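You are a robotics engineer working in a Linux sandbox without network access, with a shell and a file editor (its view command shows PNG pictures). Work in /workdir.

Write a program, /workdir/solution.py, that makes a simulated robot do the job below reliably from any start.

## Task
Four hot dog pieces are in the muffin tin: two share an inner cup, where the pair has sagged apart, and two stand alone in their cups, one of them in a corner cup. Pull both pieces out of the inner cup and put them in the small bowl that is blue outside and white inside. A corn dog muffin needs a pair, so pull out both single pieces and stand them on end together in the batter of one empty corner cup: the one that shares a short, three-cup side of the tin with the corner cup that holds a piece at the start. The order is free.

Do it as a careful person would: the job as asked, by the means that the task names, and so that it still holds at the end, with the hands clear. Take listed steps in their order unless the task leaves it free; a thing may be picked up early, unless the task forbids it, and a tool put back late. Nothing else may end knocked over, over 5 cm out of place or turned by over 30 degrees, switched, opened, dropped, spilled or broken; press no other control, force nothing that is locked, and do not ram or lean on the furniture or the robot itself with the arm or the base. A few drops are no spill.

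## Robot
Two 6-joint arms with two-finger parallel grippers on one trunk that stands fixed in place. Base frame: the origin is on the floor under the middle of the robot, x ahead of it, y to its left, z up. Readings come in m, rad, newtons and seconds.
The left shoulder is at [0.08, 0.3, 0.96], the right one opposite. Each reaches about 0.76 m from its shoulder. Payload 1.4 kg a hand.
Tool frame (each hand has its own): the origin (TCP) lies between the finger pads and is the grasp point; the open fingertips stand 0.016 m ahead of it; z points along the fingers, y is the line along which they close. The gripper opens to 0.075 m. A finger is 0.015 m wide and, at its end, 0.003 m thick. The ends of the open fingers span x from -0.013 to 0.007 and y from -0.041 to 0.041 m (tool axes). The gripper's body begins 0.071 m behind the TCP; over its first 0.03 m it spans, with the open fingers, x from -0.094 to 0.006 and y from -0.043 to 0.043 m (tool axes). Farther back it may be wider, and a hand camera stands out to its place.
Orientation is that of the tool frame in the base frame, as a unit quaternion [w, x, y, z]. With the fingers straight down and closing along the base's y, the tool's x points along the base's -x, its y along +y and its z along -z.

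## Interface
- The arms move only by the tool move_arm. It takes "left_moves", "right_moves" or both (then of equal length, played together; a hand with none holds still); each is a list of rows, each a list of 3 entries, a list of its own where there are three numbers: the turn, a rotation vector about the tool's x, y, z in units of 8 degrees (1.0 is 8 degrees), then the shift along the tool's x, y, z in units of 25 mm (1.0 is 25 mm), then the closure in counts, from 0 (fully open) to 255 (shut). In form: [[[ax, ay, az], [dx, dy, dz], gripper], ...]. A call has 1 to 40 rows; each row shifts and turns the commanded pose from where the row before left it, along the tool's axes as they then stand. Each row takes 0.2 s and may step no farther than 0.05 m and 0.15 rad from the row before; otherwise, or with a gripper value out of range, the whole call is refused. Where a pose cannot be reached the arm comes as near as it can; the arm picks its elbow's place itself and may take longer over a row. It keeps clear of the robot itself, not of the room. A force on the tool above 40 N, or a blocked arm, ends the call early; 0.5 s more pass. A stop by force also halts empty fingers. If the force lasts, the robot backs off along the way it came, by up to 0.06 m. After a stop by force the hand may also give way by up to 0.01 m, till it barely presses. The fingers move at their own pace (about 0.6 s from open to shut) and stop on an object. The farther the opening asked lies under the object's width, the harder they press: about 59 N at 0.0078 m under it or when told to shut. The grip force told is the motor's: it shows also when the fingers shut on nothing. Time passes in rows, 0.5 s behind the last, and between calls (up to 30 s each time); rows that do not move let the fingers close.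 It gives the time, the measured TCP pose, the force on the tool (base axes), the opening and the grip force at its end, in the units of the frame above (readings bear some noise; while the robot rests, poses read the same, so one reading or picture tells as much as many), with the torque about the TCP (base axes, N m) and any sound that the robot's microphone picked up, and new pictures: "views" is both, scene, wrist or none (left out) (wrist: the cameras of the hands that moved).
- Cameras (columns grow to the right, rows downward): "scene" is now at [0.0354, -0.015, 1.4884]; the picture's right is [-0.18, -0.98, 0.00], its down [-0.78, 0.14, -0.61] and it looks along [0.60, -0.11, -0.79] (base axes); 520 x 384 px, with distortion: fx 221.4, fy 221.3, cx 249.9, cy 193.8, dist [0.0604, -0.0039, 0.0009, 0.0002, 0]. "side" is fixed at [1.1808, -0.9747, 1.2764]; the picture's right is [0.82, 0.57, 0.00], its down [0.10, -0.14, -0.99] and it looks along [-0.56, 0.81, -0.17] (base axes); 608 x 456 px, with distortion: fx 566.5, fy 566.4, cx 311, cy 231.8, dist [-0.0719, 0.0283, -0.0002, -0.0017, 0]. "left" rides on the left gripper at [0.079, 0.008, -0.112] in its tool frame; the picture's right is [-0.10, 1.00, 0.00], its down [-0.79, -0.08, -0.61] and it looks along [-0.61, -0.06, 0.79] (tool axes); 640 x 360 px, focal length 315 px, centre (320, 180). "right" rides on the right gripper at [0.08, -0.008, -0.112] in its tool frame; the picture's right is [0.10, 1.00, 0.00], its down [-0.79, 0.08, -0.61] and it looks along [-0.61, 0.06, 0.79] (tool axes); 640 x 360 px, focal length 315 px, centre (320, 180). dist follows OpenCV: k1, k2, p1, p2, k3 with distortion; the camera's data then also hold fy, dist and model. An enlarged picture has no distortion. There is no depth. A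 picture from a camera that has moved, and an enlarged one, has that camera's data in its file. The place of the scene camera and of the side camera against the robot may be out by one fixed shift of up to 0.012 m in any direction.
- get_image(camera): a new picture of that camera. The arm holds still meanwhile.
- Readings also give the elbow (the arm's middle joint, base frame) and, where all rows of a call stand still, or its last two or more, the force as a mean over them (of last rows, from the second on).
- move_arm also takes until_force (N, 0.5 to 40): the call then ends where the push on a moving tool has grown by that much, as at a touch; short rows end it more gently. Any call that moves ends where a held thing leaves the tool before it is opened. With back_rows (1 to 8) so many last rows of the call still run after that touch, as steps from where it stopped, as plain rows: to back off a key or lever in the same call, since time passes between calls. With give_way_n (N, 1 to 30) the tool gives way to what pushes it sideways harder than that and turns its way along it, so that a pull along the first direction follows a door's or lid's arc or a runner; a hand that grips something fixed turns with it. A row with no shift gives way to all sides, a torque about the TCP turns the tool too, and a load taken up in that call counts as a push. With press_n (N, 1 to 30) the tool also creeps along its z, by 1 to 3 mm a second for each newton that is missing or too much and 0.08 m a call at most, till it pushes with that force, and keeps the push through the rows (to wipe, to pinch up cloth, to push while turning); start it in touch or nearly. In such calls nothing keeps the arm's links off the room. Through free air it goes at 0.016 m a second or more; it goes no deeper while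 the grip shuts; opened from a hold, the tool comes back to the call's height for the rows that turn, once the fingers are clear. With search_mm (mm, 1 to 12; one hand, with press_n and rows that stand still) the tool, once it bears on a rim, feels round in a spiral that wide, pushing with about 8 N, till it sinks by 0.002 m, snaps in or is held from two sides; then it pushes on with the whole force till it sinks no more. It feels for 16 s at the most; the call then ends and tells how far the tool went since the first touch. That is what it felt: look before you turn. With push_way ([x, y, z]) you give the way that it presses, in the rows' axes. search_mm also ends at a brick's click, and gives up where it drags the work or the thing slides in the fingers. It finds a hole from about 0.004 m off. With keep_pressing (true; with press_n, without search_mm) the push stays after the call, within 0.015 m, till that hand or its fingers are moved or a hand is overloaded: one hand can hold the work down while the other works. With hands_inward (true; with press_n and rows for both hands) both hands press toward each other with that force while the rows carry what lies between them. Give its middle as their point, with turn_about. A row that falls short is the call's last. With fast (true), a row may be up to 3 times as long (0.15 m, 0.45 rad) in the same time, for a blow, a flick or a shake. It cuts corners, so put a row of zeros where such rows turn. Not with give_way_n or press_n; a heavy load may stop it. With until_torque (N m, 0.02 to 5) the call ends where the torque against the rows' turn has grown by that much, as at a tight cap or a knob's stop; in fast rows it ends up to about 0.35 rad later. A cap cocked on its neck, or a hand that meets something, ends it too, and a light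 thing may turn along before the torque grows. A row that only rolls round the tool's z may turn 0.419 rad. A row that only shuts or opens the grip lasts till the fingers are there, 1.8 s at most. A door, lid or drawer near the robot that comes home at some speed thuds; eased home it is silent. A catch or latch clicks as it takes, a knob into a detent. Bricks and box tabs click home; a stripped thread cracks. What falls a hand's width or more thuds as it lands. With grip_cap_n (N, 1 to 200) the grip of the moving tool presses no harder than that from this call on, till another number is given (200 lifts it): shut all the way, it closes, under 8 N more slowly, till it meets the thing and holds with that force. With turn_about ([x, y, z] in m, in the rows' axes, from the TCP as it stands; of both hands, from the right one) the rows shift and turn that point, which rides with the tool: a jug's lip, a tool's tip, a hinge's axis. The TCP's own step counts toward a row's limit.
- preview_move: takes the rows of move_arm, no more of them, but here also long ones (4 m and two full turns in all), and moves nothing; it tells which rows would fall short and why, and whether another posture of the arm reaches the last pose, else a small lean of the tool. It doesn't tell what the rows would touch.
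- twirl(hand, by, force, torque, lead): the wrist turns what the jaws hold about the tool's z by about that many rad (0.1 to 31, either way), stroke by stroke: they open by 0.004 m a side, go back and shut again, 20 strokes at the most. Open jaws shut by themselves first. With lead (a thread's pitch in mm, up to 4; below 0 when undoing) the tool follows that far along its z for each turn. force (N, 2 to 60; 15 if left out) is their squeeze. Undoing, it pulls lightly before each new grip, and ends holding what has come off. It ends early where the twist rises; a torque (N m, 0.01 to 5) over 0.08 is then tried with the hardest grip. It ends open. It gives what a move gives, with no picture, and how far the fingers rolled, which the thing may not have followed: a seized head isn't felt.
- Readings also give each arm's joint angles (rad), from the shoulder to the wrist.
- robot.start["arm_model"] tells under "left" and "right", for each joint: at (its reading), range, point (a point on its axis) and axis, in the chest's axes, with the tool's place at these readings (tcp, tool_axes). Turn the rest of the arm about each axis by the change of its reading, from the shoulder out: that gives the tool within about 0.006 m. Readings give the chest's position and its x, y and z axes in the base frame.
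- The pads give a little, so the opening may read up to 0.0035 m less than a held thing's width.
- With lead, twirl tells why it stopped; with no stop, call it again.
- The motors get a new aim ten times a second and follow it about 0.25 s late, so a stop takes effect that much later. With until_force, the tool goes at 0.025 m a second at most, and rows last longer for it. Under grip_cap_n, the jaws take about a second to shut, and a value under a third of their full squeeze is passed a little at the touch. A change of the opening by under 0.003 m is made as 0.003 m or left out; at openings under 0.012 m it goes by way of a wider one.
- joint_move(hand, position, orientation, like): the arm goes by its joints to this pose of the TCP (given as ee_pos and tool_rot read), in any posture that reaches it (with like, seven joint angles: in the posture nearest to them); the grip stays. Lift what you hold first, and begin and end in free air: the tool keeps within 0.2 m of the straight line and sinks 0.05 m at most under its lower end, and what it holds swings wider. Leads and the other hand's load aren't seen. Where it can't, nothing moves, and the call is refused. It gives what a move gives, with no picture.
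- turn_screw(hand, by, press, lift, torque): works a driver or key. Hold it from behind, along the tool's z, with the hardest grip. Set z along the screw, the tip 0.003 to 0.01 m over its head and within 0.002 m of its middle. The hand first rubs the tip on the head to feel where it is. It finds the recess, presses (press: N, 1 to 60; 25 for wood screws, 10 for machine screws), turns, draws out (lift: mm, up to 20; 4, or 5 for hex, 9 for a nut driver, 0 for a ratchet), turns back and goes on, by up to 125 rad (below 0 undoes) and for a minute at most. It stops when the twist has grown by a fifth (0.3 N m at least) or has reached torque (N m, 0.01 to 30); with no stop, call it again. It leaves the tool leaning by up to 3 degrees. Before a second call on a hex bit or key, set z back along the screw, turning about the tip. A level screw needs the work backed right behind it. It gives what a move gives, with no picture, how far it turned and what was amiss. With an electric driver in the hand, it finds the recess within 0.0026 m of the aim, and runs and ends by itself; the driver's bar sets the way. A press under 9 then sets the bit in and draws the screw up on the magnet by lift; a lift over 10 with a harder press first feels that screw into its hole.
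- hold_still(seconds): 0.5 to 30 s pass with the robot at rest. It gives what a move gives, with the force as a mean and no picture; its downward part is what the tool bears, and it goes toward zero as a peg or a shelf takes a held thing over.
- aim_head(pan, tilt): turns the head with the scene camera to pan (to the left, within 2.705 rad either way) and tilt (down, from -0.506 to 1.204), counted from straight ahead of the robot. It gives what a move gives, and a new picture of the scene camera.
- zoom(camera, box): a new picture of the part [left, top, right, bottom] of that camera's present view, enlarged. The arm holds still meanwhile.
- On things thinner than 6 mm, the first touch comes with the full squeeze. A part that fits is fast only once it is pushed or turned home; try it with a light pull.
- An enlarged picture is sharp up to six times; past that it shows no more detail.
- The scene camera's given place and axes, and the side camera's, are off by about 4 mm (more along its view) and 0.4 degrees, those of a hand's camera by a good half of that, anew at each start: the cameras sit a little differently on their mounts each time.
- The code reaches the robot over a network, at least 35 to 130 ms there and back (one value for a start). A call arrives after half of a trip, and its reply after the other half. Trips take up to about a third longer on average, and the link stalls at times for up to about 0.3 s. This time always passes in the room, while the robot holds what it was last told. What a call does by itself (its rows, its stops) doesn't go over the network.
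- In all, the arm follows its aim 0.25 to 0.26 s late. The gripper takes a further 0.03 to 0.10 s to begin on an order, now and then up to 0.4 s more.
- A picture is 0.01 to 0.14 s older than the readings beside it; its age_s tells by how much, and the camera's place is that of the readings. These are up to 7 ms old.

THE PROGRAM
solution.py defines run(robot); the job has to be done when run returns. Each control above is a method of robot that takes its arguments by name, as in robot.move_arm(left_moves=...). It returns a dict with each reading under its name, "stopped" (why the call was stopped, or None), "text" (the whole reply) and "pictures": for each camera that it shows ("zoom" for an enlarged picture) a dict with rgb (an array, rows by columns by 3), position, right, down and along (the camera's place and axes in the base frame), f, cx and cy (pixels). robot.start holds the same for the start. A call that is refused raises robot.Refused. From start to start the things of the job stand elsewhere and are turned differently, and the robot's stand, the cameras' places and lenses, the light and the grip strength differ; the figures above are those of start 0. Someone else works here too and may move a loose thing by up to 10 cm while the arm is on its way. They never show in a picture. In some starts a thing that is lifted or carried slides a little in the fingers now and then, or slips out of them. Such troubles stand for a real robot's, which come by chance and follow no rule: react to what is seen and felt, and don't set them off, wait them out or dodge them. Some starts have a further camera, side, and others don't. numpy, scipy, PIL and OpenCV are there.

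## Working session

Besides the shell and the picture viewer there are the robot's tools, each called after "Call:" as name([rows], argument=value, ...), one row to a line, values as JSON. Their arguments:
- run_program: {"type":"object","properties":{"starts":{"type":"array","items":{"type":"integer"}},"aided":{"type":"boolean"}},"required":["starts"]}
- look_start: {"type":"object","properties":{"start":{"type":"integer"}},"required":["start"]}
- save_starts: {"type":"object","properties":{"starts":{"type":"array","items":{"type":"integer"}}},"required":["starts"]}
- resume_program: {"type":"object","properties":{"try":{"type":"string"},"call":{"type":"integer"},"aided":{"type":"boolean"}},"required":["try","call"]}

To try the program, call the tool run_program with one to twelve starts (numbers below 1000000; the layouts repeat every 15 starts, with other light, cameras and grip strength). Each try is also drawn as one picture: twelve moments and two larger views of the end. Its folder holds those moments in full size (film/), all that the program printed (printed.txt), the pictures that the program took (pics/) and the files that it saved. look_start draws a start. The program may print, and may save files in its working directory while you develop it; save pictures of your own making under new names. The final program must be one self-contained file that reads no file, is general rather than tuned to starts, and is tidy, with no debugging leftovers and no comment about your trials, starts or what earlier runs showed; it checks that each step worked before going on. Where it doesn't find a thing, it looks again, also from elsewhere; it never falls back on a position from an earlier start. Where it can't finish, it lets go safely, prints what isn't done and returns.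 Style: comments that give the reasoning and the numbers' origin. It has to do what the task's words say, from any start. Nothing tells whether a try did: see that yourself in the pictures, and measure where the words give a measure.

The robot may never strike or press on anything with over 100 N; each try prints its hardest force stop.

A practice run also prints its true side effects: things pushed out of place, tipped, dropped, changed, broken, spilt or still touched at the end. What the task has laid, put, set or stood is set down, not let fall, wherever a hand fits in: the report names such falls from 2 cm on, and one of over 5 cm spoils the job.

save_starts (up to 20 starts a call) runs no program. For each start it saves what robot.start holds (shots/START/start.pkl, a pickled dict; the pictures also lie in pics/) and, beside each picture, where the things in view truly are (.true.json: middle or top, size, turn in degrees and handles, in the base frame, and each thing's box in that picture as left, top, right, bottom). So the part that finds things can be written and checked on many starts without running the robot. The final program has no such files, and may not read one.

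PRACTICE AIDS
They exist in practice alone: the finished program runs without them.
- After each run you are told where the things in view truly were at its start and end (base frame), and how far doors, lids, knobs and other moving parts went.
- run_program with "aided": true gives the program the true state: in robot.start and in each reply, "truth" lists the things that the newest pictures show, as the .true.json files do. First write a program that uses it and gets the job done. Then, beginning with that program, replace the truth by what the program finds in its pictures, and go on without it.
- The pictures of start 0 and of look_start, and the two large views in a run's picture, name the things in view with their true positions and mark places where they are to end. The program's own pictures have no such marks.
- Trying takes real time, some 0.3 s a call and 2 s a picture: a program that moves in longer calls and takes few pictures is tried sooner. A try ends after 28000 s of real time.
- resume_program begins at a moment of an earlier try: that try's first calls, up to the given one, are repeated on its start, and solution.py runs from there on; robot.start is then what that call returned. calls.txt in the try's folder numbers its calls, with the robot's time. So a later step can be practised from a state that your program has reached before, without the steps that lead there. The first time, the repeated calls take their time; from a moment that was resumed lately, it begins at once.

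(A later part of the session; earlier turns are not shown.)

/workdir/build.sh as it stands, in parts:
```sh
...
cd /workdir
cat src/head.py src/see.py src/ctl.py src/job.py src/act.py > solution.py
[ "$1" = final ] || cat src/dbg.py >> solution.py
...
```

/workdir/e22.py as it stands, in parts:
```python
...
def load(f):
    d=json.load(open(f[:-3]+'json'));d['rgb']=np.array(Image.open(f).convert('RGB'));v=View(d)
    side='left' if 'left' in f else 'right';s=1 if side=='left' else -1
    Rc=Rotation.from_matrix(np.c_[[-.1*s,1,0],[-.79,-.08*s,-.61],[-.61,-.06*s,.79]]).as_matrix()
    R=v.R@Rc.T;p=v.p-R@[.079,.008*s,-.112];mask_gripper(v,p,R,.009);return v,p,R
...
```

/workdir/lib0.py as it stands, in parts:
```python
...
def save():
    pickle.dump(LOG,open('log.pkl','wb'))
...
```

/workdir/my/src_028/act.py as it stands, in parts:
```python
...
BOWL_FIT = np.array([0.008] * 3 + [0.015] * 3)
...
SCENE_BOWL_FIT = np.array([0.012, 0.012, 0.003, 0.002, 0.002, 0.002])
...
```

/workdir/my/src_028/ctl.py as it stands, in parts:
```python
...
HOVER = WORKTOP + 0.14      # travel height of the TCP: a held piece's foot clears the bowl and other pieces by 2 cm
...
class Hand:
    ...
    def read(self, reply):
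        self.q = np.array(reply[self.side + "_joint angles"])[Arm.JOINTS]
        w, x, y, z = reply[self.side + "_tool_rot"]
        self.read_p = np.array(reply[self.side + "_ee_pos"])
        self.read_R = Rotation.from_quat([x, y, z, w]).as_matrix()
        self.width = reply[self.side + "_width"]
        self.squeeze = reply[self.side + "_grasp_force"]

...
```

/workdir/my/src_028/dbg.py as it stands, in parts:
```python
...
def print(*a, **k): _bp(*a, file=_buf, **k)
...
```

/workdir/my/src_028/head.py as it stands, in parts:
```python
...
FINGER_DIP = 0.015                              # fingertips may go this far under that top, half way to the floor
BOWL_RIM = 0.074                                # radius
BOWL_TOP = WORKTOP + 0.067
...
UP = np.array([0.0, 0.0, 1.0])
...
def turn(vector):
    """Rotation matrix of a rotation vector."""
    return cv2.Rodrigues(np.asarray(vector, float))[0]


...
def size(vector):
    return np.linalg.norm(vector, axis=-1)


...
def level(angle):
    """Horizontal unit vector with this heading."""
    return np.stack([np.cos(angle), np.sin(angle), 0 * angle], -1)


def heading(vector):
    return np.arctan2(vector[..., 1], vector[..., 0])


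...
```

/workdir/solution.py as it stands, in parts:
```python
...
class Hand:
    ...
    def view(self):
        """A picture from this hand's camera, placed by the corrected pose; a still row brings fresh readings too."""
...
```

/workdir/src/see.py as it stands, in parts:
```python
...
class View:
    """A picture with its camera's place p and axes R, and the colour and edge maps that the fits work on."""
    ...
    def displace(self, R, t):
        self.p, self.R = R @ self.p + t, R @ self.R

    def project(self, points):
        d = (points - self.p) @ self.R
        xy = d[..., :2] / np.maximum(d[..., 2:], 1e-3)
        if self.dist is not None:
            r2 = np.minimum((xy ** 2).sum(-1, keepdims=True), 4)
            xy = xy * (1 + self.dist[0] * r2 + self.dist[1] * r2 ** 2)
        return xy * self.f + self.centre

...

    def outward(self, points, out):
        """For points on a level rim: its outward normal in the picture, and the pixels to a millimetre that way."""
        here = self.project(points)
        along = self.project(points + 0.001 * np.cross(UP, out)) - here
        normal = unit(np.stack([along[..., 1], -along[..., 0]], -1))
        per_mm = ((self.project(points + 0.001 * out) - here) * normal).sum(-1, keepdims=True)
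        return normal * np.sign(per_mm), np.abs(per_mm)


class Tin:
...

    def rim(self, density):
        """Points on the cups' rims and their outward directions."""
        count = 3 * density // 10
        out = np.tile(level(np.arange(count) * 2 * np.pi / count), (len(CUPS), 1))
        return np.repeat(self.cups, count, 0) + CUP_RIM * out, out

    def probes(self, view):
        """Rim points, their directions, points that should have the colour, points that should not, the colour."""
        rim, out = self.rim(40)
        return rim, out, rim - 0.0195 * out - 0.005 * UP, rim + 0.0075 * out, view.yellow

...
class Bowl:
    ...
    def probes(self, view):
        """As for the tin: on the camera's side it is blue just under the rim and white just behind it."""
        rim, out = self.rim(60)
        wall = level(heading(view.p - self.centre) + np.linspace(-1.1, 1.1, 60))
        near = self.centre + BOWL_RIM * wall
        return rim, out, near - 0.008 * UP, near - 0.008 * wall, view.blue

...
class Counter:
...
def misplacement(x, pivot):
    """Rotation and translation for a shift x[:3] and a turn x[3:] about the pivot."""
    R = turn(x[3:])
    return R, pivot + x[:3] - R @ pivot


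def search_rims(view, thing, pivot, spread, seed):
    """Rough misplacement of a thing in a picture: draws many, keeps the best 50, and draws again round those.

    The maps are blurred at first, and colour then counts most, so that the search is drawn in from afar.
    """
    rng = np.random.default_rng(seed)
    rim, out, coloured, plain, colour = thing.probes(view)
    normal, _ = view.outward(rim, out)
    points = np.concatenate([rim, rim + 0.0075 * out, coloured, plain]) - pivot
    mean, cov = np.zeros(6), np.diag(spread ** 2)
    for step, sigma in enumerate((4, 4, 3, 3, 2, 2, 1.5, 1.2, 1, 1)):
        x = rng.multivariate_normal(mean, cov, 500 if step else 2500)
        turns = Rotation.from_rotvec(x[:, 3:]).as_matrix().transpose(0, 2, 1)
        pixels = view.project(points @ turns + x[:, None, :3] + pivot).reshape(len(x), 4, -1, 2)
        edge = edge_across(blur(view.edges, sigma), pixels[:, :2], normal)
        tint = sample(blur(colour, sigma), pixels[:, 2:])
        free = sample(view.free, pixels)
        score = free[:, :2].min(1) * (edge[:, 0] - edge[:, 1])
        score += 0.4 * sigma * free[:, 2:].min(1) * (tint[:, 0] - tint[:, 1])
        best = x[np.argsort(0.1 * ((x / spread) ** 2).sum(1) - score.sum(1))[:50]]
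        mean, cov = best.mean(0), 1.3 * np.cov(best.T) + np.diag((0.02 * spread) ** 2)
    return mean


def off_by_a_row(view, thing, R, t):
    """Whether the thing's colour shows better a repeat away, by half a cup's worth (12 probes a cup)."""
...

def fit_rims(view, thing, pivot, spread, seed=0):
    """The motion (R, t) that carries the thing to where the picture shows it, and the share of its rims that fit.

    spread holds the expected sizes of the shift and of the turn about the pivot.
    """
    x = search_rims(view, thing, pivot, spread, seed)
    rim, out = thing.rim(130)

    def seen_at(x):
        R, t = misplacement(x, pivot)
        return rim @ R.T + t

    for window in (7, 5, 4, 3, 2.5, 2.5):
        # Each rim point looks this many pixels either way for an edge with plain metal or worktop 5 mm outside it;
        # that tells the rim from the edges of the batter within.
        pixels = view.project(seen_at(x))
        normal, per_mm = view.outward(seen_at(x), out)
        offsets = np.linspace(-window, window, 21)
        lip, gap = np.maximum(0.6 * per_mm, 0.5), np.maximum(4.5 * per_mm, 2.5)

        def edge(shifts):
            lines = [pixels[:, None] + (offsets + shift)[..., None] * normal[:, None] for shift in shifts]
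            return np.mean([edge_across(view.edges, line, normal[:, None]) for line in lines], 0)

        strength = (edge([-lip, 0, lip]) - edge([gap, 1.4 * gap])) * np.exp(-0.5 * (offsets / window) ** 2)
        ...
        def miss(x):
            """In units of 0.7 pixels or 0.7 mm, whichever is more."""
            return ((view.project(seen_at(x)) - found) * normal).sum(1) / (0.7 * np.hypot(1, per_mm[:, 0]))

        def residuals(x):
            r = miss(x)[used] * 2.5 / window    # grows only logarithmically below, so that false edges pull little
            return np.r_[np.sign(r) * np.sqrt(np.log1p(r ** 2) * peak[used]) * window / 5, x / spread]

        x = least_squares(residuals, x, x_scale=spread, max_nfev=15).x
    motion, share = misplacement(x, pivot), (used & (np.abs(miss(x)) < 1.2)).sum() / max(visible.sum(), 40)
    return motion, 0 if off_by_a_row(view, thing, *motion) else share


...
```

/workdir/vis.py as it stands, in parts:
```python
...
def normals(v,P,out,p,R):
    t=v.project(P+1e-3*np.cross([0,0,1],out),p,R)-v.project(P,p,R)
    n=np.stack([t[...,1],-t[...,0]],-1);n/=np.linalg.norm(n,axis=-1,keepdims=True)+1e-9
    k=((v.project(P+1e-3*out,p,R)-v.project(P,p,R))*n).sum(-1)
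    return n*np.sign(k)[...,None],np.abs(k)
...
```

View /workdir/my/o.png

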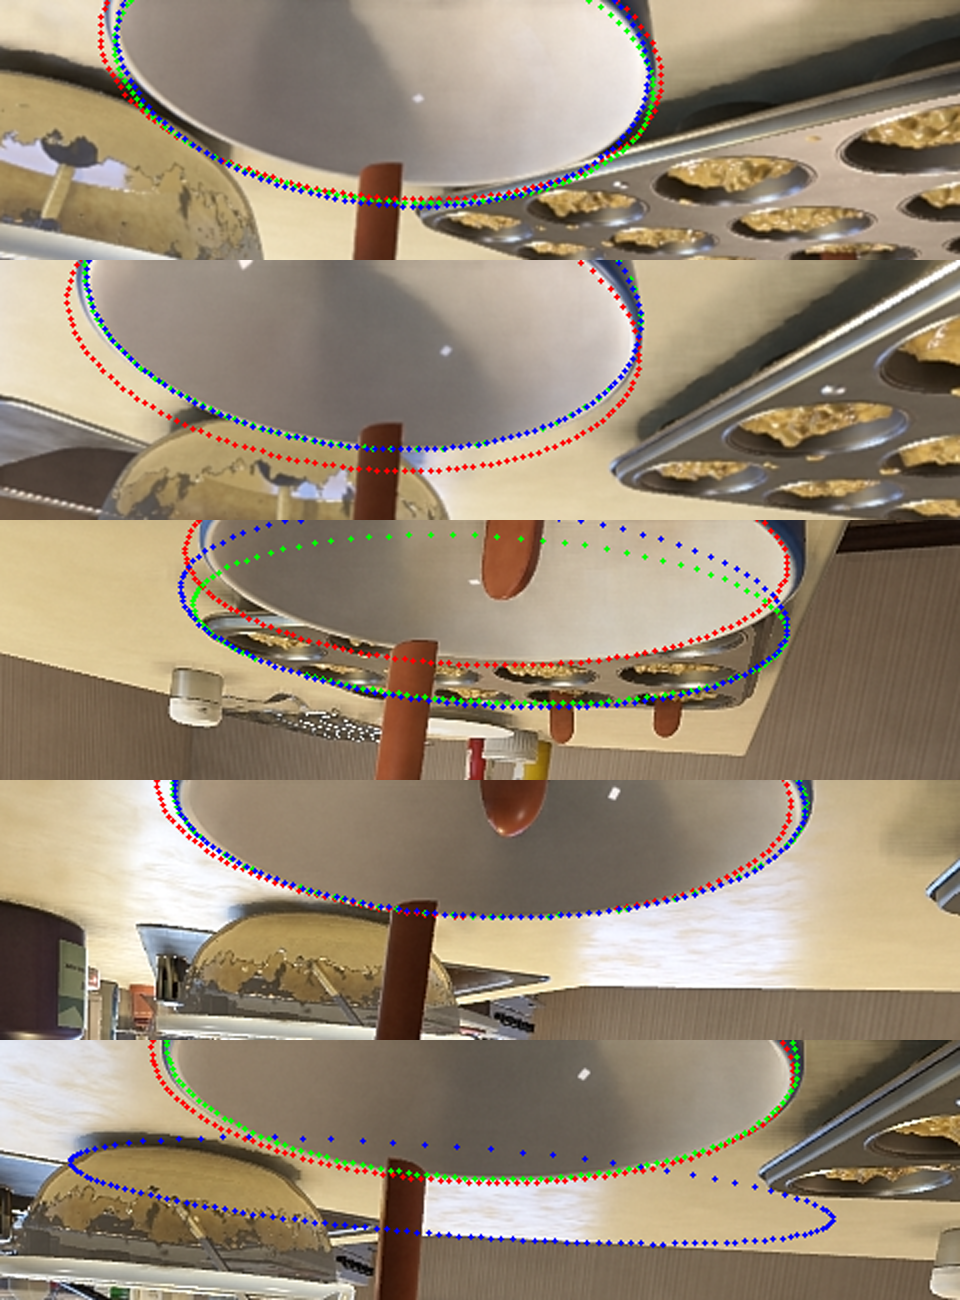

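```bash
cd /workdir && nproc && cat > e23.py <<'E'
# offline: bowl rim fit variants on all hover pictures
import glob,pickle,os
exec(open('e22.py').read().split("if __name__")[0])
def bowls(d):
    c=[pickle.load(open(f,'rb'))['bowl'][:2] for f in sorted(glob.glob(d+'/sv*.pkl'))]
    return c
def collect():
    table={};out=[]
    for d in sorted(glob.glob('runs/02[1-7]_*')):
        c=bowls(d)
        if c: table.setdefault(int(d.split('start')[1])%15,c[0])
    for d in sorted(glob.glob('runs/02[1-9]_*')):
        c=bowls(d) or [table.get(int(d.split('start')[1])%15)]
        if c[0] is None or np.ptp(np.array(c),axis=0).max()>.005: continue
        for f in sorted(glob.glob(d+'/pics/*_left.png')+glob.glob(d+'/pics/*_right.png')):
            j=json.load(open(f[:-3]+'json'));s=1 if 'left' in f else -1
            Rv=Rotation.from_matrix(np.c_[j['right'],j['down'],j['along']]).as_matrix()
            R=Rv@Rotation.from_matrix(np.c_[[-.1*s,1,0],[-.79,-.08*s,-.61],[-.61,-.06*s,.79]]).as_matrix().T
            p=j['position']-R@[.079,.008*s,-.112]
            if size(p[:2]-c[0])<.075 and abs(p[2]-HOVER)<.02: out.append((f,c[0]))
    return out
class Inward(Bowl):
    r=.074
    def rim(self,density):
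        out=level(np.arange(density)*2*np.pi/density);return self.centre+self.r*out,-out
def one(a):
    f,c=a;v,p,R=load(f);r=[]
    for b in (Bowl(c),Inward(c)):
        (M,t),q=fit_rims(v,b,p,BOWL_FIT*[1.3,1.3,1.3,1,1,1],0);r.append((q,M,t,M@p+t-p))
    return f,c,p,R,r
if __name__=='__main__':
    from multiprocessing import Pool
    L=collect();print(len(L))
    with Pool(2) as P: res=P.map(one,L)
    pickle.dump(res,open('my/bowlfits.pkl','wb'))
    q=np.array([[x[0] for x in r[4]] for r in res]);print(np.percentile(q,[0,2,5,10,25,50,90],axis=0).round(2).T)
    d=np.array([(r[4][1][3]-r[4][0][3])@turn(heading(r[3][:,2])*UP) for r in res])*1e3
    good=q.min(1)>.65;print(good.sum(),d[good].mean(0).round(1),d[good].std(0).round(1))
    for r,x,y in zip(res,q,d):
        if x.min()<.65 or size(y-d[good].mean(0))>4: print(r[0],x.round(2),y.round(0),'yaw %.0f'%np.degrees(heading(r[3][:,2])))
E
time python3 e23.py
```

```text
2
185
[[0.16 0.24 0.36 0.52 0.67 0.8  0.91]
 [0.25 0.54 0.68 0.77 0.86 0.9  0.95]]
143 [ 1.1 -0.1 -1.1] [3.6 1.6 1.4]
runs/021_start11/pics/089_right.png [0.24 0.36] [ 3. -6.  5.] yaw 27
runs/021_start11/pics/175_right.png [0.61 0.84] [ 1.  2. -4.] yaw -17
runs/021_start13/pics/327_left.png [0.72 0.91] [-3.  4.  0.] yaw -48
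runs/021_start26/pics/183_right.png [0.21 0.88] [-1.  6. -3.] yaw 11
runs/021_start28/pics/140_left.png [0.64 0.92] [-7.  6. -1.] yaw -34
runs/021_start4/pics/043_right.png [0.51 0.9 ] [-0.  2. -2.] yaw 53
runs/022_start0/pics/090_right.png [0.56 0.77] [ 6. -2. -4.] yaw 11
runs/022_start0/pics/097_right.png [0.16 0.68] [-12. -13. -19.] yaw -2
runs/022_start0/pics/196_right.png [0.68 0.59] [-26.   5.   5.] yaw -2
runs/022_start12/pics/044_right.png [0.75 0.78] [-7.  0.  2.] yaw -9
runs/022_start2/pics/096_right.png [0.67 0.94] [26. -7. -9.] yaw -1
runs/022_start4/pics/043_right.png [0.91 0.94] [-5.  1.  1.] yaw -8
runs/022_start5/pics/106_right.png [0.36 0.92] [-11.  38. -35.] yaw -4
runs/022_start5/pics/193_right.png [0.64 0.94] [-11.  -8.  -1.] yaw -39
runs/022_start5/pics/199_right.png [0.63 0.87] [ 1. -1. -2.] yaw -34
runs/022_start6/pics/093_right.png [0.82 0.91] [13.  6. -4.] yaw 8
runs/022_start8/pics/111_right.png [0.36 0.31] [ 9. -6. -6.] yaw -24
runs/023_start17/pics/088_right.png [0.81 0.91] [ 6.  1. -2.] yaw -11
runs/023_start20/pics/109_right.png [0.59 0.85] [11. -8. -6.] yaw 33
runs/023_start20/pics/197_right.png [0.65 0.88] [-3. -2. -0.] yaw 11
runs/023_start22/pics/095_right.png [0.29 0.83] [ -2.  26. -34.] yaw -16
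runs/023_start23/pics/089_right.png [0.89 0.98] [-4.  0.  1.] yaw 17
runs/023_start23/pics/198_right.png [0.84 0.88] [ 5. -0. -2.] yaw -22
runs/023_start25/pics/043_right.png [0.62 0.76] [ 4.  1. -2.] yaw 20
runs/023_start25/pics/090_right.png [0.82 0.95] [-4.  0. -1.] yaw -54
runs/023_start26/pics/101_right.png [0.51 0.77] [-27.   4.  -2.] yaw -3
runs/023_start26/pics/191_right.png [0.62 0.79] [-3.  1. -2.] yaw -18
runs/023_start27/pics/044_right.png [0.51 0.87] [  6.   1. -10.] yaw 33
runs/023_start27/pics/094_right.png [0.71 0.25] [-7. -6. 10.] yaw 19
runs/024_start105/pics/097_right.png [0.46 0.51] [-22.   1.   4.] yaw -18
runs/024_start105/pics/181_right.png [0.56 0.7 ] [-21.   7.   4.] yaw -3
runs/024_start110/pics/169_right.png [0.69 0.92] [-8. -6.  2.] yaw -34
runs/024_start115/pics/042_right.png [0.61 0.66] [ 0. -1. -0.] yaw 20
runs/024_start117/pics/097_right.png [0.58 0.81] [-2. -0.  0.] yaw 4
runs/024_start119/pics/045_right.png [0.71 0.95] [16.  8. -7.] yaw -4
runs/025_start1001/pics/087_right.png [0.53 0.8 ] [-6.  2. -3.] yaw -3
runs/025_start1001/pics/176_right.png [0.62 0.84] [ 0. -1. -3.] yaw -33
runs/025_start1005/pics/088_right.png [0.57 0.65] [-12.   5.  -0.] yaw -18
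runs/025_start1005/pics/177_right.png [0.54 0.62] [-23.  -6.  -1.] yaw 12
runs/025_start1006/pics/040_left.png [0.84 0.94] [-5.  2.  3.] yaw -47
runs/025_start1006/pics/126_right.png [0.78 0.97] [11.  5. -4.] yaw 11
runs/025_start1011/pics/053_right.png [0.6 0.9] [ 9.  7. -5.] yaw -8
runs/026_start120/pics/096_right.png [0.37 0.55] [-31. -22. -24.] yaw 42
runs/026_start121/pics/086_right.png [0.35 0.88] [ -7.  -6. -29.] yaw 42
runs/026_start127/pics/163_right.png [0.86 0.87] [-4. -2.  1.] yaw -2
runs/026_start128/pics/107_right.png [0.41 0.92] [  3. -16. -45.] yaw -23
runs/026_start130/pics/043_right.png [0.82 0.7 ] [-3. -2. -1.] yaw -23
runs/026_start130/pics/088_right.png [0.68 0.92] [-4.  1. -1.] yaw -54
runs/026_start131/pics/086_right.png [0.47 0.77] [-3.  2. -2.] yaw -18
runs/026_start131/pics/170_right.png [0.62 0.86] [ 1.  2. -3.] yaw -3
runs/027_start135/pics/089_right.png [0.54 0.84] [-1. -2. -2.] yaw -32
runs/028_start1012/pics/091_right.png [0.25 0.73] [-14.  18. -29.] yaw -16
runs/028_start1012/pics/191_right.png [0.89 0.84] [ 5. -4. -1.] yaw -16
runs/028_start1015/pics/043_right.png [0.56 0.77] [ 3. -6. -5.] yaw 6
runs/028_start1016/pics/087_right.png [0.23 0.82] [-18.  18.  -5.] yaw 12
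runs/028_start1017/pics/087_right.png [0.45 0.81] [ 2. -3. -6.] yaw 32
runs/028_start1019/pics/180_right.png [0.66 0.77] [11.  5. -4.] yaw -2
runs/028_start1021/pics/177_right.png [0.59 0.92] [ 1. -1. -2.] yaw -35
runs/028_start1022/pics/086_right.png [0.23 0.9 ] [ -1.  17. -28.] yaw -16
runs/028_start1022/pics/170_right.png [0.39 0.93] [  6.   1. -16.] yaw 59
real	0m38.669s
user	1m4.879s
sys	0m4.073s
```

```bash
cd /workdir && cat > e24.py <<'E'
exec(open('e23.py').read().split("if __name__")[0].replace("split(\"if __name__\")","XX") if False else open('e23.py').read().rsplit("if __name__",1)[0])
res=pickle.load(open('my/bowlfits.pkl','rb'))
res.sort(key=lambda r:r[4][1][0]);ims=[]
for f,c,p,R,r in res[:18]:
    v=load(f)[0];im=v.rgb.astype(np.uint8)[...,::-1].copy()
    for pts,col in [(Bowl(c).rim(90)[0],(0,0,255))]+[(Bowl(c).rim(90)[0]@x[1].T+x[2],col) for x,col in zip(r,[(255,0,0),(0,255,0)])]:
        for q in v.project(pts): cv2.circle(im,tuple(np.clip(q,-1e3,1e3).astype(int)),1,col,-1)
    im=im[:140].copy();cv2.putText(im,f[5:]+' %.2f %.2f'%(r[0][0],r[1][0]),(2,135),0,.45,(255,255,0),1);ims.append(im)
cv2.imwrite('my/o.png',np.vstack([np.hstack(ims[k:k+2]) for k in range(0,len(ims),2)]))
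E
python3 e24.py
```

```text
(no output)
```

View /workdir/my/o.png

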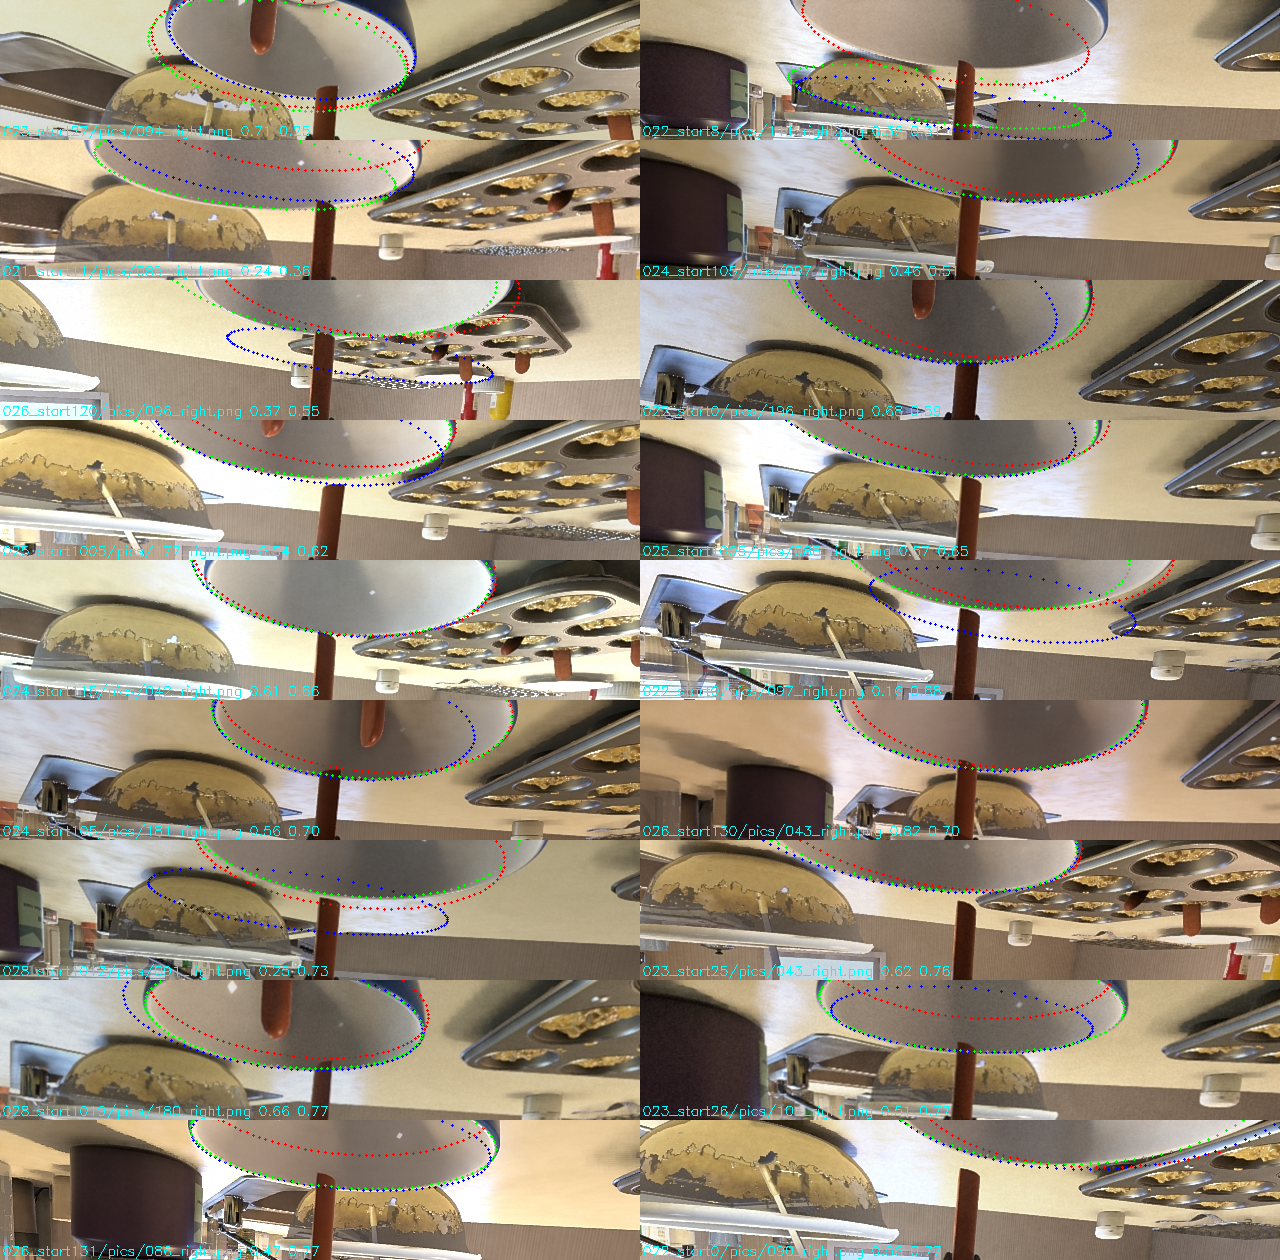

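```bash
cd /workdir && cat > e25.py <<'E'
# offline: scene zoom bowl fit, both variants
exec(open('e23.py').read().rsplit("if __name__",1)[0])
def one(a):
    f,c=a;d=json.load(open(f[:-3]+'json'));d['rgb']=np.array(Image.open(f).convert('RGB'));v=View(d);r=[]
    rng=np.random.default_rng(len(f));g=c+rng.normal(size=2)*.008
    for b in (Bowl(g),Inward(g)):
        (M,t),q=fit_rims(v,b,b.centre,SCENE_BOWL_FIT);r.append(np.r_[q,(M@b.centre+t-Bowl(c).centre)*1e3])
    return f,np.array(r)
if __name__=='__main__':
    from multiprocessing import Pool
    L=[]
    for d in sorted(glob.glob('runs/02[1467]_*')):
        c=bowls(d)
        if not c or np.ptp(np.array(c),axis=0).max()>.005: continue
        for f in sorted(glob.glob(d+'/pics/*_zoom.png')):
            j=json.load(open(f[:-3]+'json'));im=Image.open(f)
            dd=(Bowl(c[0]).centre-[0,0,.03]-j['position'])@np.c_[j['right'],j['down'],j['along']]
            px=dd[:2]/dd[2]*j['f']+[j['cx'],j['cy']]
            if size(px/im.size-.5)<.1: L.append((f,c[0]))
    L=L[::2];print(len(L))
    with Pool(2) as P: res=P.map(one,L)
    a=np.array([r for f,r in res]);print(np.percentile(a[:,:,0],[0,2,5,25,50],axis=0).T.round(2))
    d=a[:,1,1:]-a[:,0,1:];print(d.mean(0).round(1),d.std(0).round(1),np.abs(d).max(0).round(1))
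    for f,r in res:
        if r[:,0].min()<.8: print(f,r.round(2).ravel())
E
time python3 e25.py
```

```text
208
[[0.92 0.95 0.96 0.99 1.  ]
 [0.85 0.92 0.93 0.99 1.  ]]
[ 2.1 -1.  -1.9] [0.6 0.6 0.4] [3.9 2.8 3.2]
real	0m37.133s
user	1m8.399s
sys	0m3.276s
```

```bash
cd /workdir && for r in .073 .072; do sed -i "s/^    r=\.07[0-9]*/    r=$r/" e23.py; echo r=$r; python3 e25.py; python3 e23.py | head -4; done
```

```text
r=.073
208
[[0.92 0.95 0.96 0.99 1.  ]
 [0.96 0.97 0.98 1.   1.  ]]
[-2.6  0.9  2.6] [0.7 0.2 0.5] [4.4 1.6 3.5]
185
[[0.16 0.24 0.36 0.52 0.67 0.8  0.91]
 [0.25 0.5  0.69 0.77 0.86 0.9  0.96]]
144 [-1.2 -0.1 -0.1] [3.5 1.6 1.4]
r=.072
208
[[0.92 0.95 0.96 0.99 1.  ]
 [0.64 0.92 0.97 1.   1.  ]]
[-7.2  2.7  7. ] [1.  0.6 0.7] [10.   4.9  8.1]
runs/024_start106/pics/062_zoom.png [ 1.    0.71 -0.57  9.44  0.64 -4.07  1.23 13.29]
runs/024_start106/pics/143_zoom.png [ 1.    0.74 -0.56  9.4   0.75 -4.64  1.59 14.58]
runs/024_start106/pics/220_zoom.png [ 1.    0.74 -0.58  9.38  0.75 -4.74  1.67 14.63]
185
[[0.16 0.24 0.36 0.52 0.67 0.8  0.91]
 [0.24 0.4  0.61 0.72 0.86 0.9  0.96]]
141 [-3.4 -0.2  0.8] [3.6 1.7 1.5]
```

```bash
cd /workdir && python3 - <<'E'
def rep(path, pairs):
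    s=open(path).read()
    for a,b in pairs:
        assert s.count(a)==1,(a,s.count(a))
        s=s.replace(a,b)
    open(path,'w').write(s)
rep('src/head.py',[("BOWL_RIM = 0.074                                # radius","BOWL_RIM = 0.0735                               # radius")])
rep('src/see.py',[
('''    def outward(self, points, out):
        """For points on a level rim: its outward normal in the picture, and the pixels to a millimetre that way."""
        here = self.project(points)
        along = self.project(points + 0.001 * np.cross(UP, out)) - here
''','''    def normals(self, points, aside):
        """For points on a level rim: its normal in the picture, toward aside, and the pixels to a millimetre there."""
        here = self.project(points)
        along = self.project(points + 0.001 * np.cross(UP, aside)) - here
'''),
("((self.project(points + 0.001 * out) - here) * normal)","((self.project(points + 0.001 * aside) - here) * normal)"),
('''"""Points on the cups' rims and their outward directions."""''','''"""Points on the cups' rims, and directions to their plain side: the metal round them, not the lumpy batter."""'''),
('''    def rim(self, density):
        out = level(np.arange(density) * 2 * np.pi / density)
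        return self.centre + BOWL_RIM * out, out
''','''    def rim(self, density):
        """Its plain side is the white inside, since the tin or anything else may show behind it."""
        out = level(np.arange(density) * 2 * np.pi / density)
        return self.centre + BOWL_RIM * out, -out
'''),
('''        rim, out = self.rim(60)
''','''        rim, inward = self.rim(60)
'''),
("return rim, out, near - 0.008 * UP","return rim, inward, near - 0.008 * UP"),
('''    rim, out, coloured, plain, colour = thing.probes(view)
    normal, _ = view.outward(rim, out)
    points = np.concatenate([rim, rim + 0.0075 * out, coloured, plain]) - pivot
''','''    rim, aside, coloured, plain, colour = thing.probes(view)
    normal, _ = view.normals(rim, aside)
    points = np.concatenate([rim, rim + 0.0075 * aside, coloured, plain]) - pivot
'''),
("    rim, out = thing.rim(130)\n","    rim, aside = thing.rim(130)\n"),
('''        # Each rim point looks this many pixels either way for an edge with plain metal or worktop 5 mm outside it;
        # that tells the rim from the edges of the batter within.
''','''        # Each rim point looks this many pixels either way for an edge with no other 5 mm off on the plain side; that
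        # tells the rim from the edges of the batter, or of things behind the bowl.
'''),
("view.outward(seen_at(x), out)","view.normals(seen_at(x), aside)"),
])
E
./build.sh final; awk 'length>120' solution.py; grep -n "outward" solution.py; sed -i "s/^    r=\.07[0-9]*/    r=.0735/" e23.py; python3 e25.py; python3 e23.py | head -30
```

```text
1201:        """Before its shoulder and turned outward, an arm is clear of the counter, the other and the head's view."""
208
[[0.94 0.95 0.97 1.   1.  ]
 [0.94 0.95 0.97 1.   1.  ]]
[0. 0. 0.] [0. 0. 0.] [0. 0. 0.]
185
[[0.3  0.6  0.7  0.78 0.86 0.9  0.95]
 [0.3  0.6  0.7  0.78 0.86 0.9  0.95]]
178 [0. 0. 0.] [0. 0. 0.]
runs/021_start11/pics/089_right.png [0.41 0.41] [0. 0. 0.] yaw 27
runs/022_start0/pics/196_right.png [0.61 0.61] [0. 0. 0.] yaw -2
runs/022_start8/pics/111_right.png [0.3 0.3] [0. 0. 0.] yaw -24
runs/024_start105/pics/097_right.png [0.6 0.6] [0. 0. 0.] yaw -18
runs/025_start1005/pics/177_right.png [0.62 0.62] [0. 0. 0.] yaw 12
runs/026_start120/pics/096_right.png [0.6 0.6] [0. 0. 0.] yaw 42
runs/026_start128/pics/107_right.png [0.34 0.34] [0. 0. 0.] yaw -23
```

```bash
cd /workdir && cat > e26.py <<'E'
# offline: stale bowl place -> is a wrong fit accepted?
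exec(open('e23.py').read().rsplit("if __name__",1)[0])
def one(a):
    k,(f,c,p,R,r)=a;q0,M0,t0,_=r[1]
    if q0<.7: return []
    v=load(f)[0];v.displace(M0.T,-M0.T@t0);p=M0.T@(p-t0);rng=np.random.default_rng(k);out=[]
    for _ in range(4):
        d=rng.uniform(.01,.1)*level(rng.uniform(0,6.3));b=Bowl(c+d[:2])
        for seed in range(3):
            (M,t),q=fit_rims(v,b,p,BOWL_FIT,seed);pp=M.T@(p-t)
            out.append([size(d),q,size(pp-p),size(pp-p-d),abs((pp-p-d)[2]),seed])
    return out
if __name__=='__main__':
    from multiprocessing import Pool
    res=pickle.load(open('my/bowlfits.pkl','rb'))
    with Pool(2) as P: a=np.array(sum(P.map(one,list(enumerate(res))),[])).reshape(-1,3,6)
    np.save('my/stale.npy',a)
    for bar in (.45,.5,.55,.6,.65):
        ok=(a[:,:,1]>bar)&(a[:,:,2]<.028);first=a[np.arange(len(a)),ok.argmax(1)][ok.any(1)]
        print(bar,len(a),'accepted',len(first),'err>10mm',(first[:,3]>.01).sum(),'>20',(first[:,3]>.02).sum(),'>30',(first[:,3]>.03).sum(),'max %.0f'%(first[:,3].max()*1e3),'maxz %.0f'%(first[:,4].max()*1e3))
E
time python3 e26.py
```

```text
0.45 704 accepted 249 err>10mm 114 >20 95 >30 77 max 104 maxz 23
0.5 704 accepted 221 err>10mm 86 >20 67 >30 50 max 90 maxz 22
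0.55 704 accepted 202 err>10mm 67 >20 48 >30 32 max 89 maxz 20
0.6 704 accepted 185 err>10mm 50 >20 32 >30 19 max 84 maxz 20
0.65 704 accepted 171 err>10mm 36 >20 19 >30 11 max 64 maxz 14
real	3m6.888s
user	5m49.316s
sys	0m11.259s
```

```bash
cd /workdir && cat > e27.py <<'E'
# offline: stale bowl place -> keep all fits for study
exec(open('e23.py').read().rsplit("if __name__",1)[0])
class Outward(Bowl):
    def rim(self,density):
        out=level(np.arange(density)*2*np.pi/density);return self.centre+.074*out,out
def prep(rec):
    f,c,p,R,r=rec;q0,M0,t0,_=r[1]
    v=load(f)[0];v.displace(M0.T,-M0.T@t0);return v,M0.T@(p-t0),c
def one(a):
    k,rec=a
    if rec[4][1][0]<.7: return []
    v,p,c=prep(rec);rng=np.random.default_rng(k);out=[]
    for _ in range(4):
        d=rng.uniform(.01,.1)*level(rng.uniform(0,6.3));row=[]
        for b in (Bowl(c+d[:2]),Outward(c+d[:2])):
            (M,t),q=fit_rims(v,b,p,BOWL_FIT,0);pp=M.T@(p-t)
            row.append((q,M,t,size(pp-p),size(pp-p-d)))
        out.append((k,d,row))
    return out
if __name__=='__main__':
    from multiprocessing import Pool
    res=pickle.load(open('my/bowlfits.pkl','rb'))
    with Pool(2) as P: a=sum(P.map(one,list(enumerate(res))),[])
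    pickle.dump(a,open('my/stale.pkl','wb'))
    for j in (0,1):
        x=np.array([[r[2][j][0],r[2][j][3],r[2][j][4]] for r in a])
        for bar in (.45,.55,.65,.75):
            ok=(x[:,0]>bar)&(x[:,1]<.028);print(j,bar,len(x),ok.sum(),[(x[ok,2]>e).sum() for e in (.01,.02,.03)])
    bad=sorted([r for r in a if r[2][0][3]<.028 and r[2][0][4]>.02],key=lambda r:-r[2][0][0]);ims=[]
    for k,d,row in bad[:36:2]:
        v,p,c=prep(res[k]);im=v.rgb.astype(np.uint8)[...,::-1].copy();q,M,t,_,e=row[0];rim=Bowl(c+d[:2]).rim(90)[0]
        for pts,col in [(rim,(0,0,255)),(rim@M.T+t,(0,255,0))]:
            for u in v.project(pts): cv2.circle(im,tuple(np.clip(u,-1e3,1e3).astype(int)),1,col,-1)
        im=im[:140].copy();cv2.putText(im,'q%.2f e%.0f d%s'%(q,e*1e3,(d*1e3).round()),(2,135),0,.45,(255,255,0),1);ims.append(im)
    cv2.imwrite('my/o.png',np.vstack([np.hstack(ims[k:k+2]) for k in range(0,len(ims),2)]))
E
time python3 e27.py
```

```text
0 0.45 704 233 [np.int64(99), np.int64(84), np.int64(71)]
0 0.55 704 191 [np.int64(57), np.int64(42), np.int64(31)]
0 0.65 704 164 [np.int64(30), np.int64(16), np.int64(11)]
0 0.75 704 145 [np.int64(14), np.int64(4), np.int64(1)]
1 0.45 704 222 [np.int64(96), np.int64(77), np.int64(58)]
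1 0.55 704 180 [np.int64(55), np.int64(38), np.int64(21)]
1 0.65 704 142 [np.int64(21), np.int64(9), np.int64(3)]
1 0.75 704 101 [np.int64(10), np.int64(2), np.int64(0)]
real	2m7.912s
user	3m55.708s
sys	0m9.401s
```

View /workdir/my/o.png

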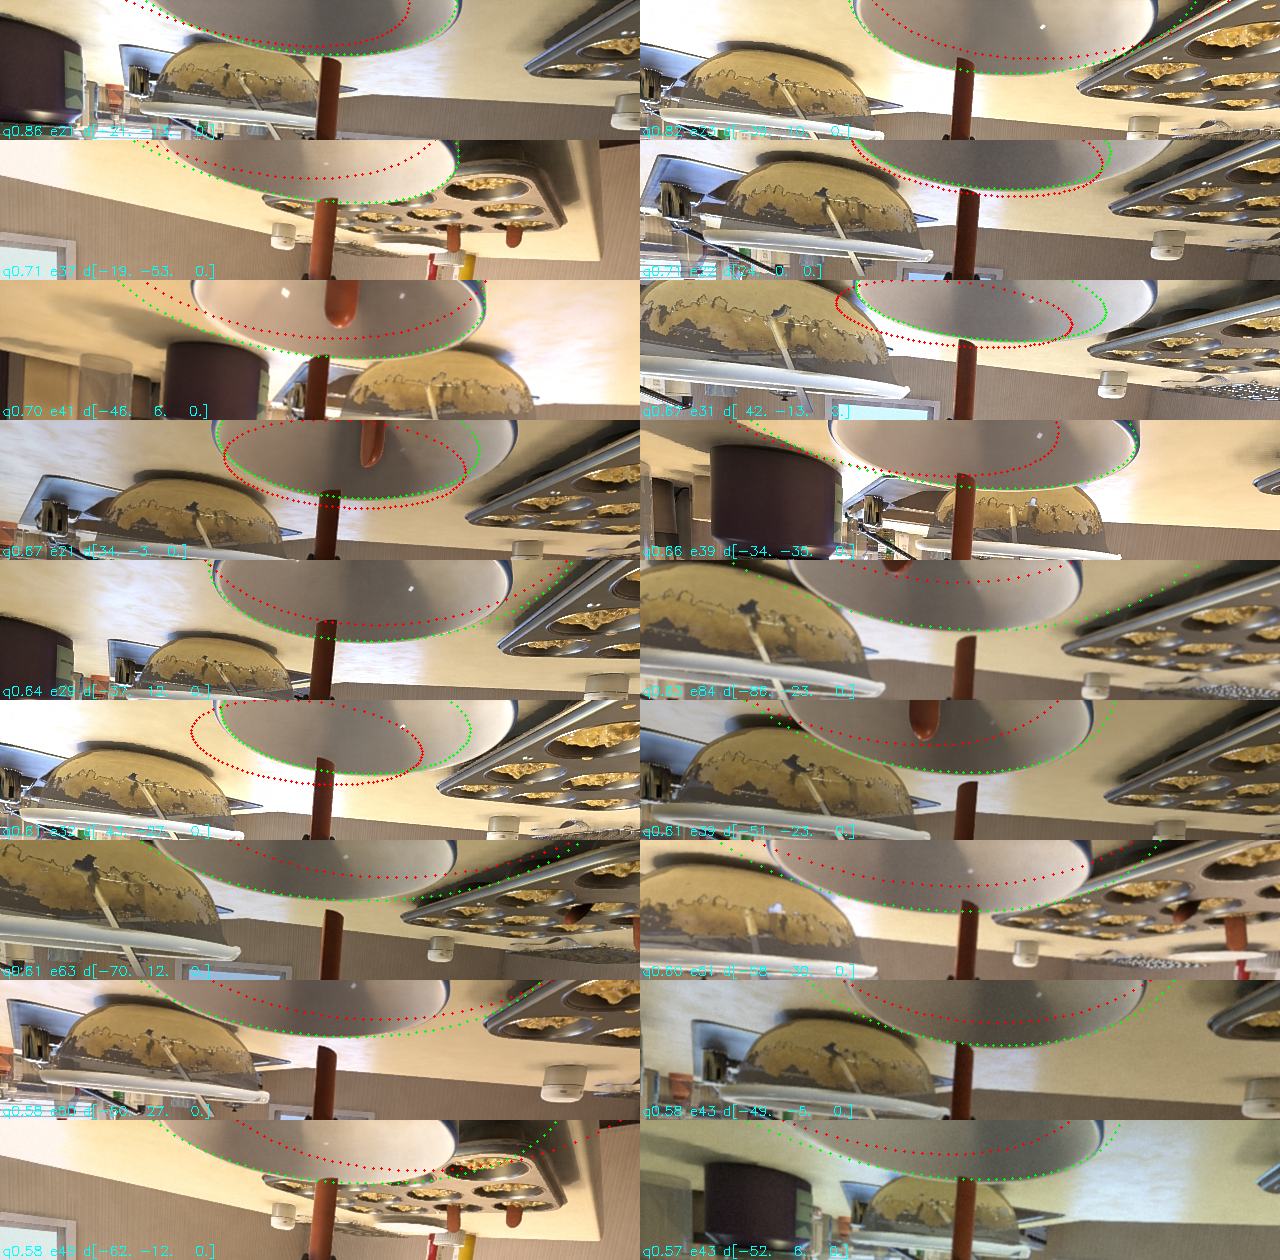

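```bash
cd /workdir && grep -h -c "" /dev/null; grep -H "bowl moved" runs/*/log.txt | cut -c1-170 | head -40; diff <(cat my/solution_028.py) solution.py | head -80
```

```text
0
runs/022_start10/log.txt:   !! bowl moved at call 21 [0.3128, 0.4082, 1.0698] [0.5809, -0.0513, 1.0234]
runs/022_start3/log.txt:   !! bowl moved at call 76 [0.309, 0.421, 1.0706] [0.4229, -0.2292, 1.0396]
runs/023_start15/log.txt:   !! bowl moved at call 58 [0.3033, 0.4175, 1.0709] [0.5591, 0.0534, 1.0297]
runs/024_start118/log.txt:   !! bowl moved at call 56 [0.3067, 0.4181, 1.0731] [0.4941, 0.0563, 1.0273]
runs/026_start122/log.txt:   !! bowl moved at call 65 [0.3053, 0.4141, 1.0776] [0.547, 0.0261, 1.0206]
runs/027_start110/log.txt:   !! bowl moved at call 18 [0.304, 0.4081, 1.0766] [0.5101, 0.018, 1.0444]
30c30
< BOWL_RIM = 0.074                                # radius
---
> BOWL_RIM = 0.0735                               # radius
147,148c147,148
<     def outward(self, points, out):
<         """For points on a level rim: its outward normal in the picture, and the pixels to a millimetre that way."""
---
>     def normals(self, points, aside):
>         """For points on a level rim: its normal in the picture, toward aside, and the pixels to a millimetre there."""
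150c150
<         along = self.project(points + 0.001 * np.cross(UP, out)) - here
---
>         along = self.project(points + 0.001 * np.cross(UP, aside)) - here
152c152
<         per_mm = ((self.project(points + 0.001 * out) - here) * normal).sum(-1, keepdims=True)
---
>         per_mm = ((self.project(points + 0.001 * aside) - here) * normal).sum(-1, keepdims=True)
165c165
<         """Points on the cups' rims and their outward directions."""
---
>         """Points on the cups' rims, and directions to their plain side: the metal round them, not the lumpy batter."""
203a204
>         """Its plain side is the white inside, since the tin or anything else may show behind it."""
205c206
<         return self.centre + BOWL_RIM * out, out
---
>         return self.centre + BOWL_RIM * out, -out
209c210
<         rim, out = self.rim(60)
---
>         rim, inward = self.rim(60)
212c213
<         return rim, out, near - 0.008 * UP, near - 0.008 * wall, view.blue
---
>         return rim, inward, near - 0.008 * UP, near - 0.008 * wall, view.blue
313,315c314,316
<     rim, out, coloured, plain, colour = thing.probes(view)
<     normal, _ = view.outward(rim, out)
<     points = np.concatenate([rim, rim + 0.0075 * out, coloured, plain]) - pivot
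---
>     rim, aside, coloured, plain, colour = thing.probes(view)
>     normal, _ = view.normals(rim, aside)
>     points = np.concatenate([rim, rim + 0.0075 * aside, coloured, plain]) - pivot
348c349
<     rim, out = thing.rim(130)
---
>     rim, aside = thing.rim(130)
355,356c356,357
<         # Each rim point looks this many pixels either way for an edge with plain metal or worktop 5 mm outside it;
<         # that tells the rim from the edges of the batter within.
---
>         # Each rim point looks this many pixels either way for an edge with no other 5 mm off on the plain side; that
>         # tells the rim from the edges of the batter, or of things behind the bowl.
358c359
<         normal, per_mm = view.outward(seen_at(x), out)
---
>         normal, per_mm = view.normals(seen_at(x), aside)
```

```bash
cd /workdir && cat > e28.py <<'E'
# offline: which test tells wrong bowl fits from true ones
exec(open('e27.py').read().rsplit("if __name__",1)[0])
src=open('src/see.py').read();src=src[src.index('def fit_rims'):src.index('# -----',src.index('def fit_rims'))]
exec(src.replace('def fit_rims','def fit2').replace("return motion, 0 if off_by_a_row(view, thing, *motion) else share","return motion, share, visible, used & (np.abs(miss(x)) < 1.2), pixels"))
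def stats(v,b,p,d,spread,seed):
    (M,t),q,vis,ok,px=fit2(v,b,p,spread,seed);pp=M.T@(p-t)
    if vis.sum()<8: return [0,0,0,0,size(pp-p),size(pp-p-d),*pp]
    rim=b.rim(130)[0]@M.T+t;c=b.centre@M.T+t
    a=(heading(rim-c)-heading(c-v.p)+np.pi)%(2*np.pi);o=ok[vis][np.argsort(a[vis])]
    return [q]+[min(s.mean() for s in np.array_split(o,n)) for n in (2,3,4)]+[size(pp-p),size(pp-p-d),*pp]
WIDE=np.array([.04,.04,.008,.015,.015,.015])
def one(a):
    k,rec=a
    if rec[4][1][0]<.6: return []
    rng=np.random.default_rng(k);out=[]
    for n in range(4):
        v,p,c=prep(rec)
        # the hand is read a little wrong
        E,e=misplacement(rng.normal(size=6)*[.004,.004,.004,.012,.012,.012],p);v.displace(E,e);p2=E@p+e
        d=(rng.uniform(.02,.1) if n else 0)*level(rng.uniform(0,6.3));b=Bowl(c+d[:2])
        out.append([[size(d)]+stats(v,b,p2,d+p-p2,sp,s) for sp,s in ((BOWL_FIT,0),(BOWL_FIT,1),(BOWL_FIT,2),(WIDE,0))])
    return out
if __name__=='__main__':
    from multiprocessing import Pool
    res=pickle.load(open('my/bowlfits.pkl','rb'))
    with Pool(2) as P: a=np.array(sum(P.map(one,list(enumerate(res))),[]))
    np.save('my/stale2.npy',a)
E
time python3 e28.py && cat > e29.py <<'E'
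import numpy as np
a=np.load('my/stale2.npy');moved=a[:,0,0]>0
print(len(a),(~moved).sum())
def rep(name,ok,pick=None):
    acc=ok.any(1);e=a[np.arange(len(a)),ok.argmax(1) if pick is None else pick,6]
    print('%-22s unmoved: rejected %3d, err>10 %2d | moved: accepted %3d err>10 %3d >20 %3d >30 %3d'%(name,(~acc&~moved).sum(),(acc&~moved&(e>.01)).sum(),(acc&moved).sum(),*[(acc&moved&(e>x)).sum() for x in (.01,.02,.03)]))
n=a[:,:3]
for bar in (.45,.6,.7,.75,.8): rep('q>%.2f'%bar,(n[...,1]>bar)&(n[...,5]<.028))
for k,m in ((2,'half'),(3,'third'),(4,'quarter')):
    for bar in (.4,.5,.6,.7): rep('%s>%.2f'%(m,bar),(n[...,k]>bar)&(n[...,5]<.028))
for bar in (.45,.6,.7):
    best=a[...,1].argmax(1);b=a[np.arange(len(a)),best];rep('best incl wide>%.2f'%bar,((b[:,1]>bar)&(b[:,5]<.028))[:,None],best)
E
python3 e29.py
```

```text
720 180
q>0.45                 unmoved: rejected   0, err>10  1 | moved: accepted 161 err>10 101 >20  87 >30  65
q>0.60                 unmoved: rejected   0, err>10  1 | moved: accepted 104 err>10  44 >20  30 >30  16
q>0.70                 unmoved: rejected   0, err>10  1 | moved: accepted  86 err>10  27 >20  17 >30   8
q>0.75                 unmoved: rejected   3, err>10  1 | moved: accepted  74 err>10  15 >20   7 >30   5
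q>0.80                 unmoved: rejected   5, err>10  1 | moved: accepted  65 err>10   9 >20   3 >30   2
half>0.40              unmoved: rejected   0, err>10  1 | moved: accepted 119 err>10  59 >20  46 >30  35
half>0.50              unmoved: rejected   0, err>10  1 | moved: accepted  94 err>10  34 >20  23 >30  12
half>0.60              unmoved: rejected   1, err>10  1 | moved: accepted  75 err>10  17 >20   8 >30   4
half>0.70              unmoved: rejected   6, err>10  1 | moved: accepted  67 err>10  10 >20   5 >30   2
third>0.40             unmoved: rejected   1, err>10  1 | moved: accepted  87 err>10  27 >20  18 >30  12
third>0.50             unmoved: rejected   2, err>10  1 | moved: accepted  72 err>10  13 >20   6 >30   3
third>0.60             unmoved: rejected   6, err>10  1 | moved: accepted  67 err>10  12 >20   6 >30   3
third>0.70             unmoved: rejected  21, err>10  1 | moved: accepted  58 err>10   6 >20   2 >30   1
quarter>0.40           unmoved: rejected   3, err>10  1 | moved: accepted  79 err>10  21 >20  14 >30   7
quarter>0.50           unmoved: rejected   8, err>10  1 | moved: accepted  67 err>10  13 >20   6 >30   4
quarter>0.60           unmoved: rejected  14, err>10  1 | moved: accepted  57 err>10   8 >20   3 >30   2
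quarter>0.70           unmoved: rejected  37, err>10  0 | moved: accepted  50 err>10   3 >20   0 >30   0
best incl wide>0.45    unmoved: rejected   0, err>10  4 | moved: accepted  74 err>10  25 >20  19 >30  14
best incl wide>0.60    unmoved: rejected   0, err>10  4 | moved: accepted  58 err>10   9 >20   3 >30   1
best incl wide>0.70    unmoved: rejected   0, err>10  4 | moved: accepted  57 err>10   8 >20   2 >30   0
real	4m10.311s
user	7m50.237s
sys	0m12.859s
```

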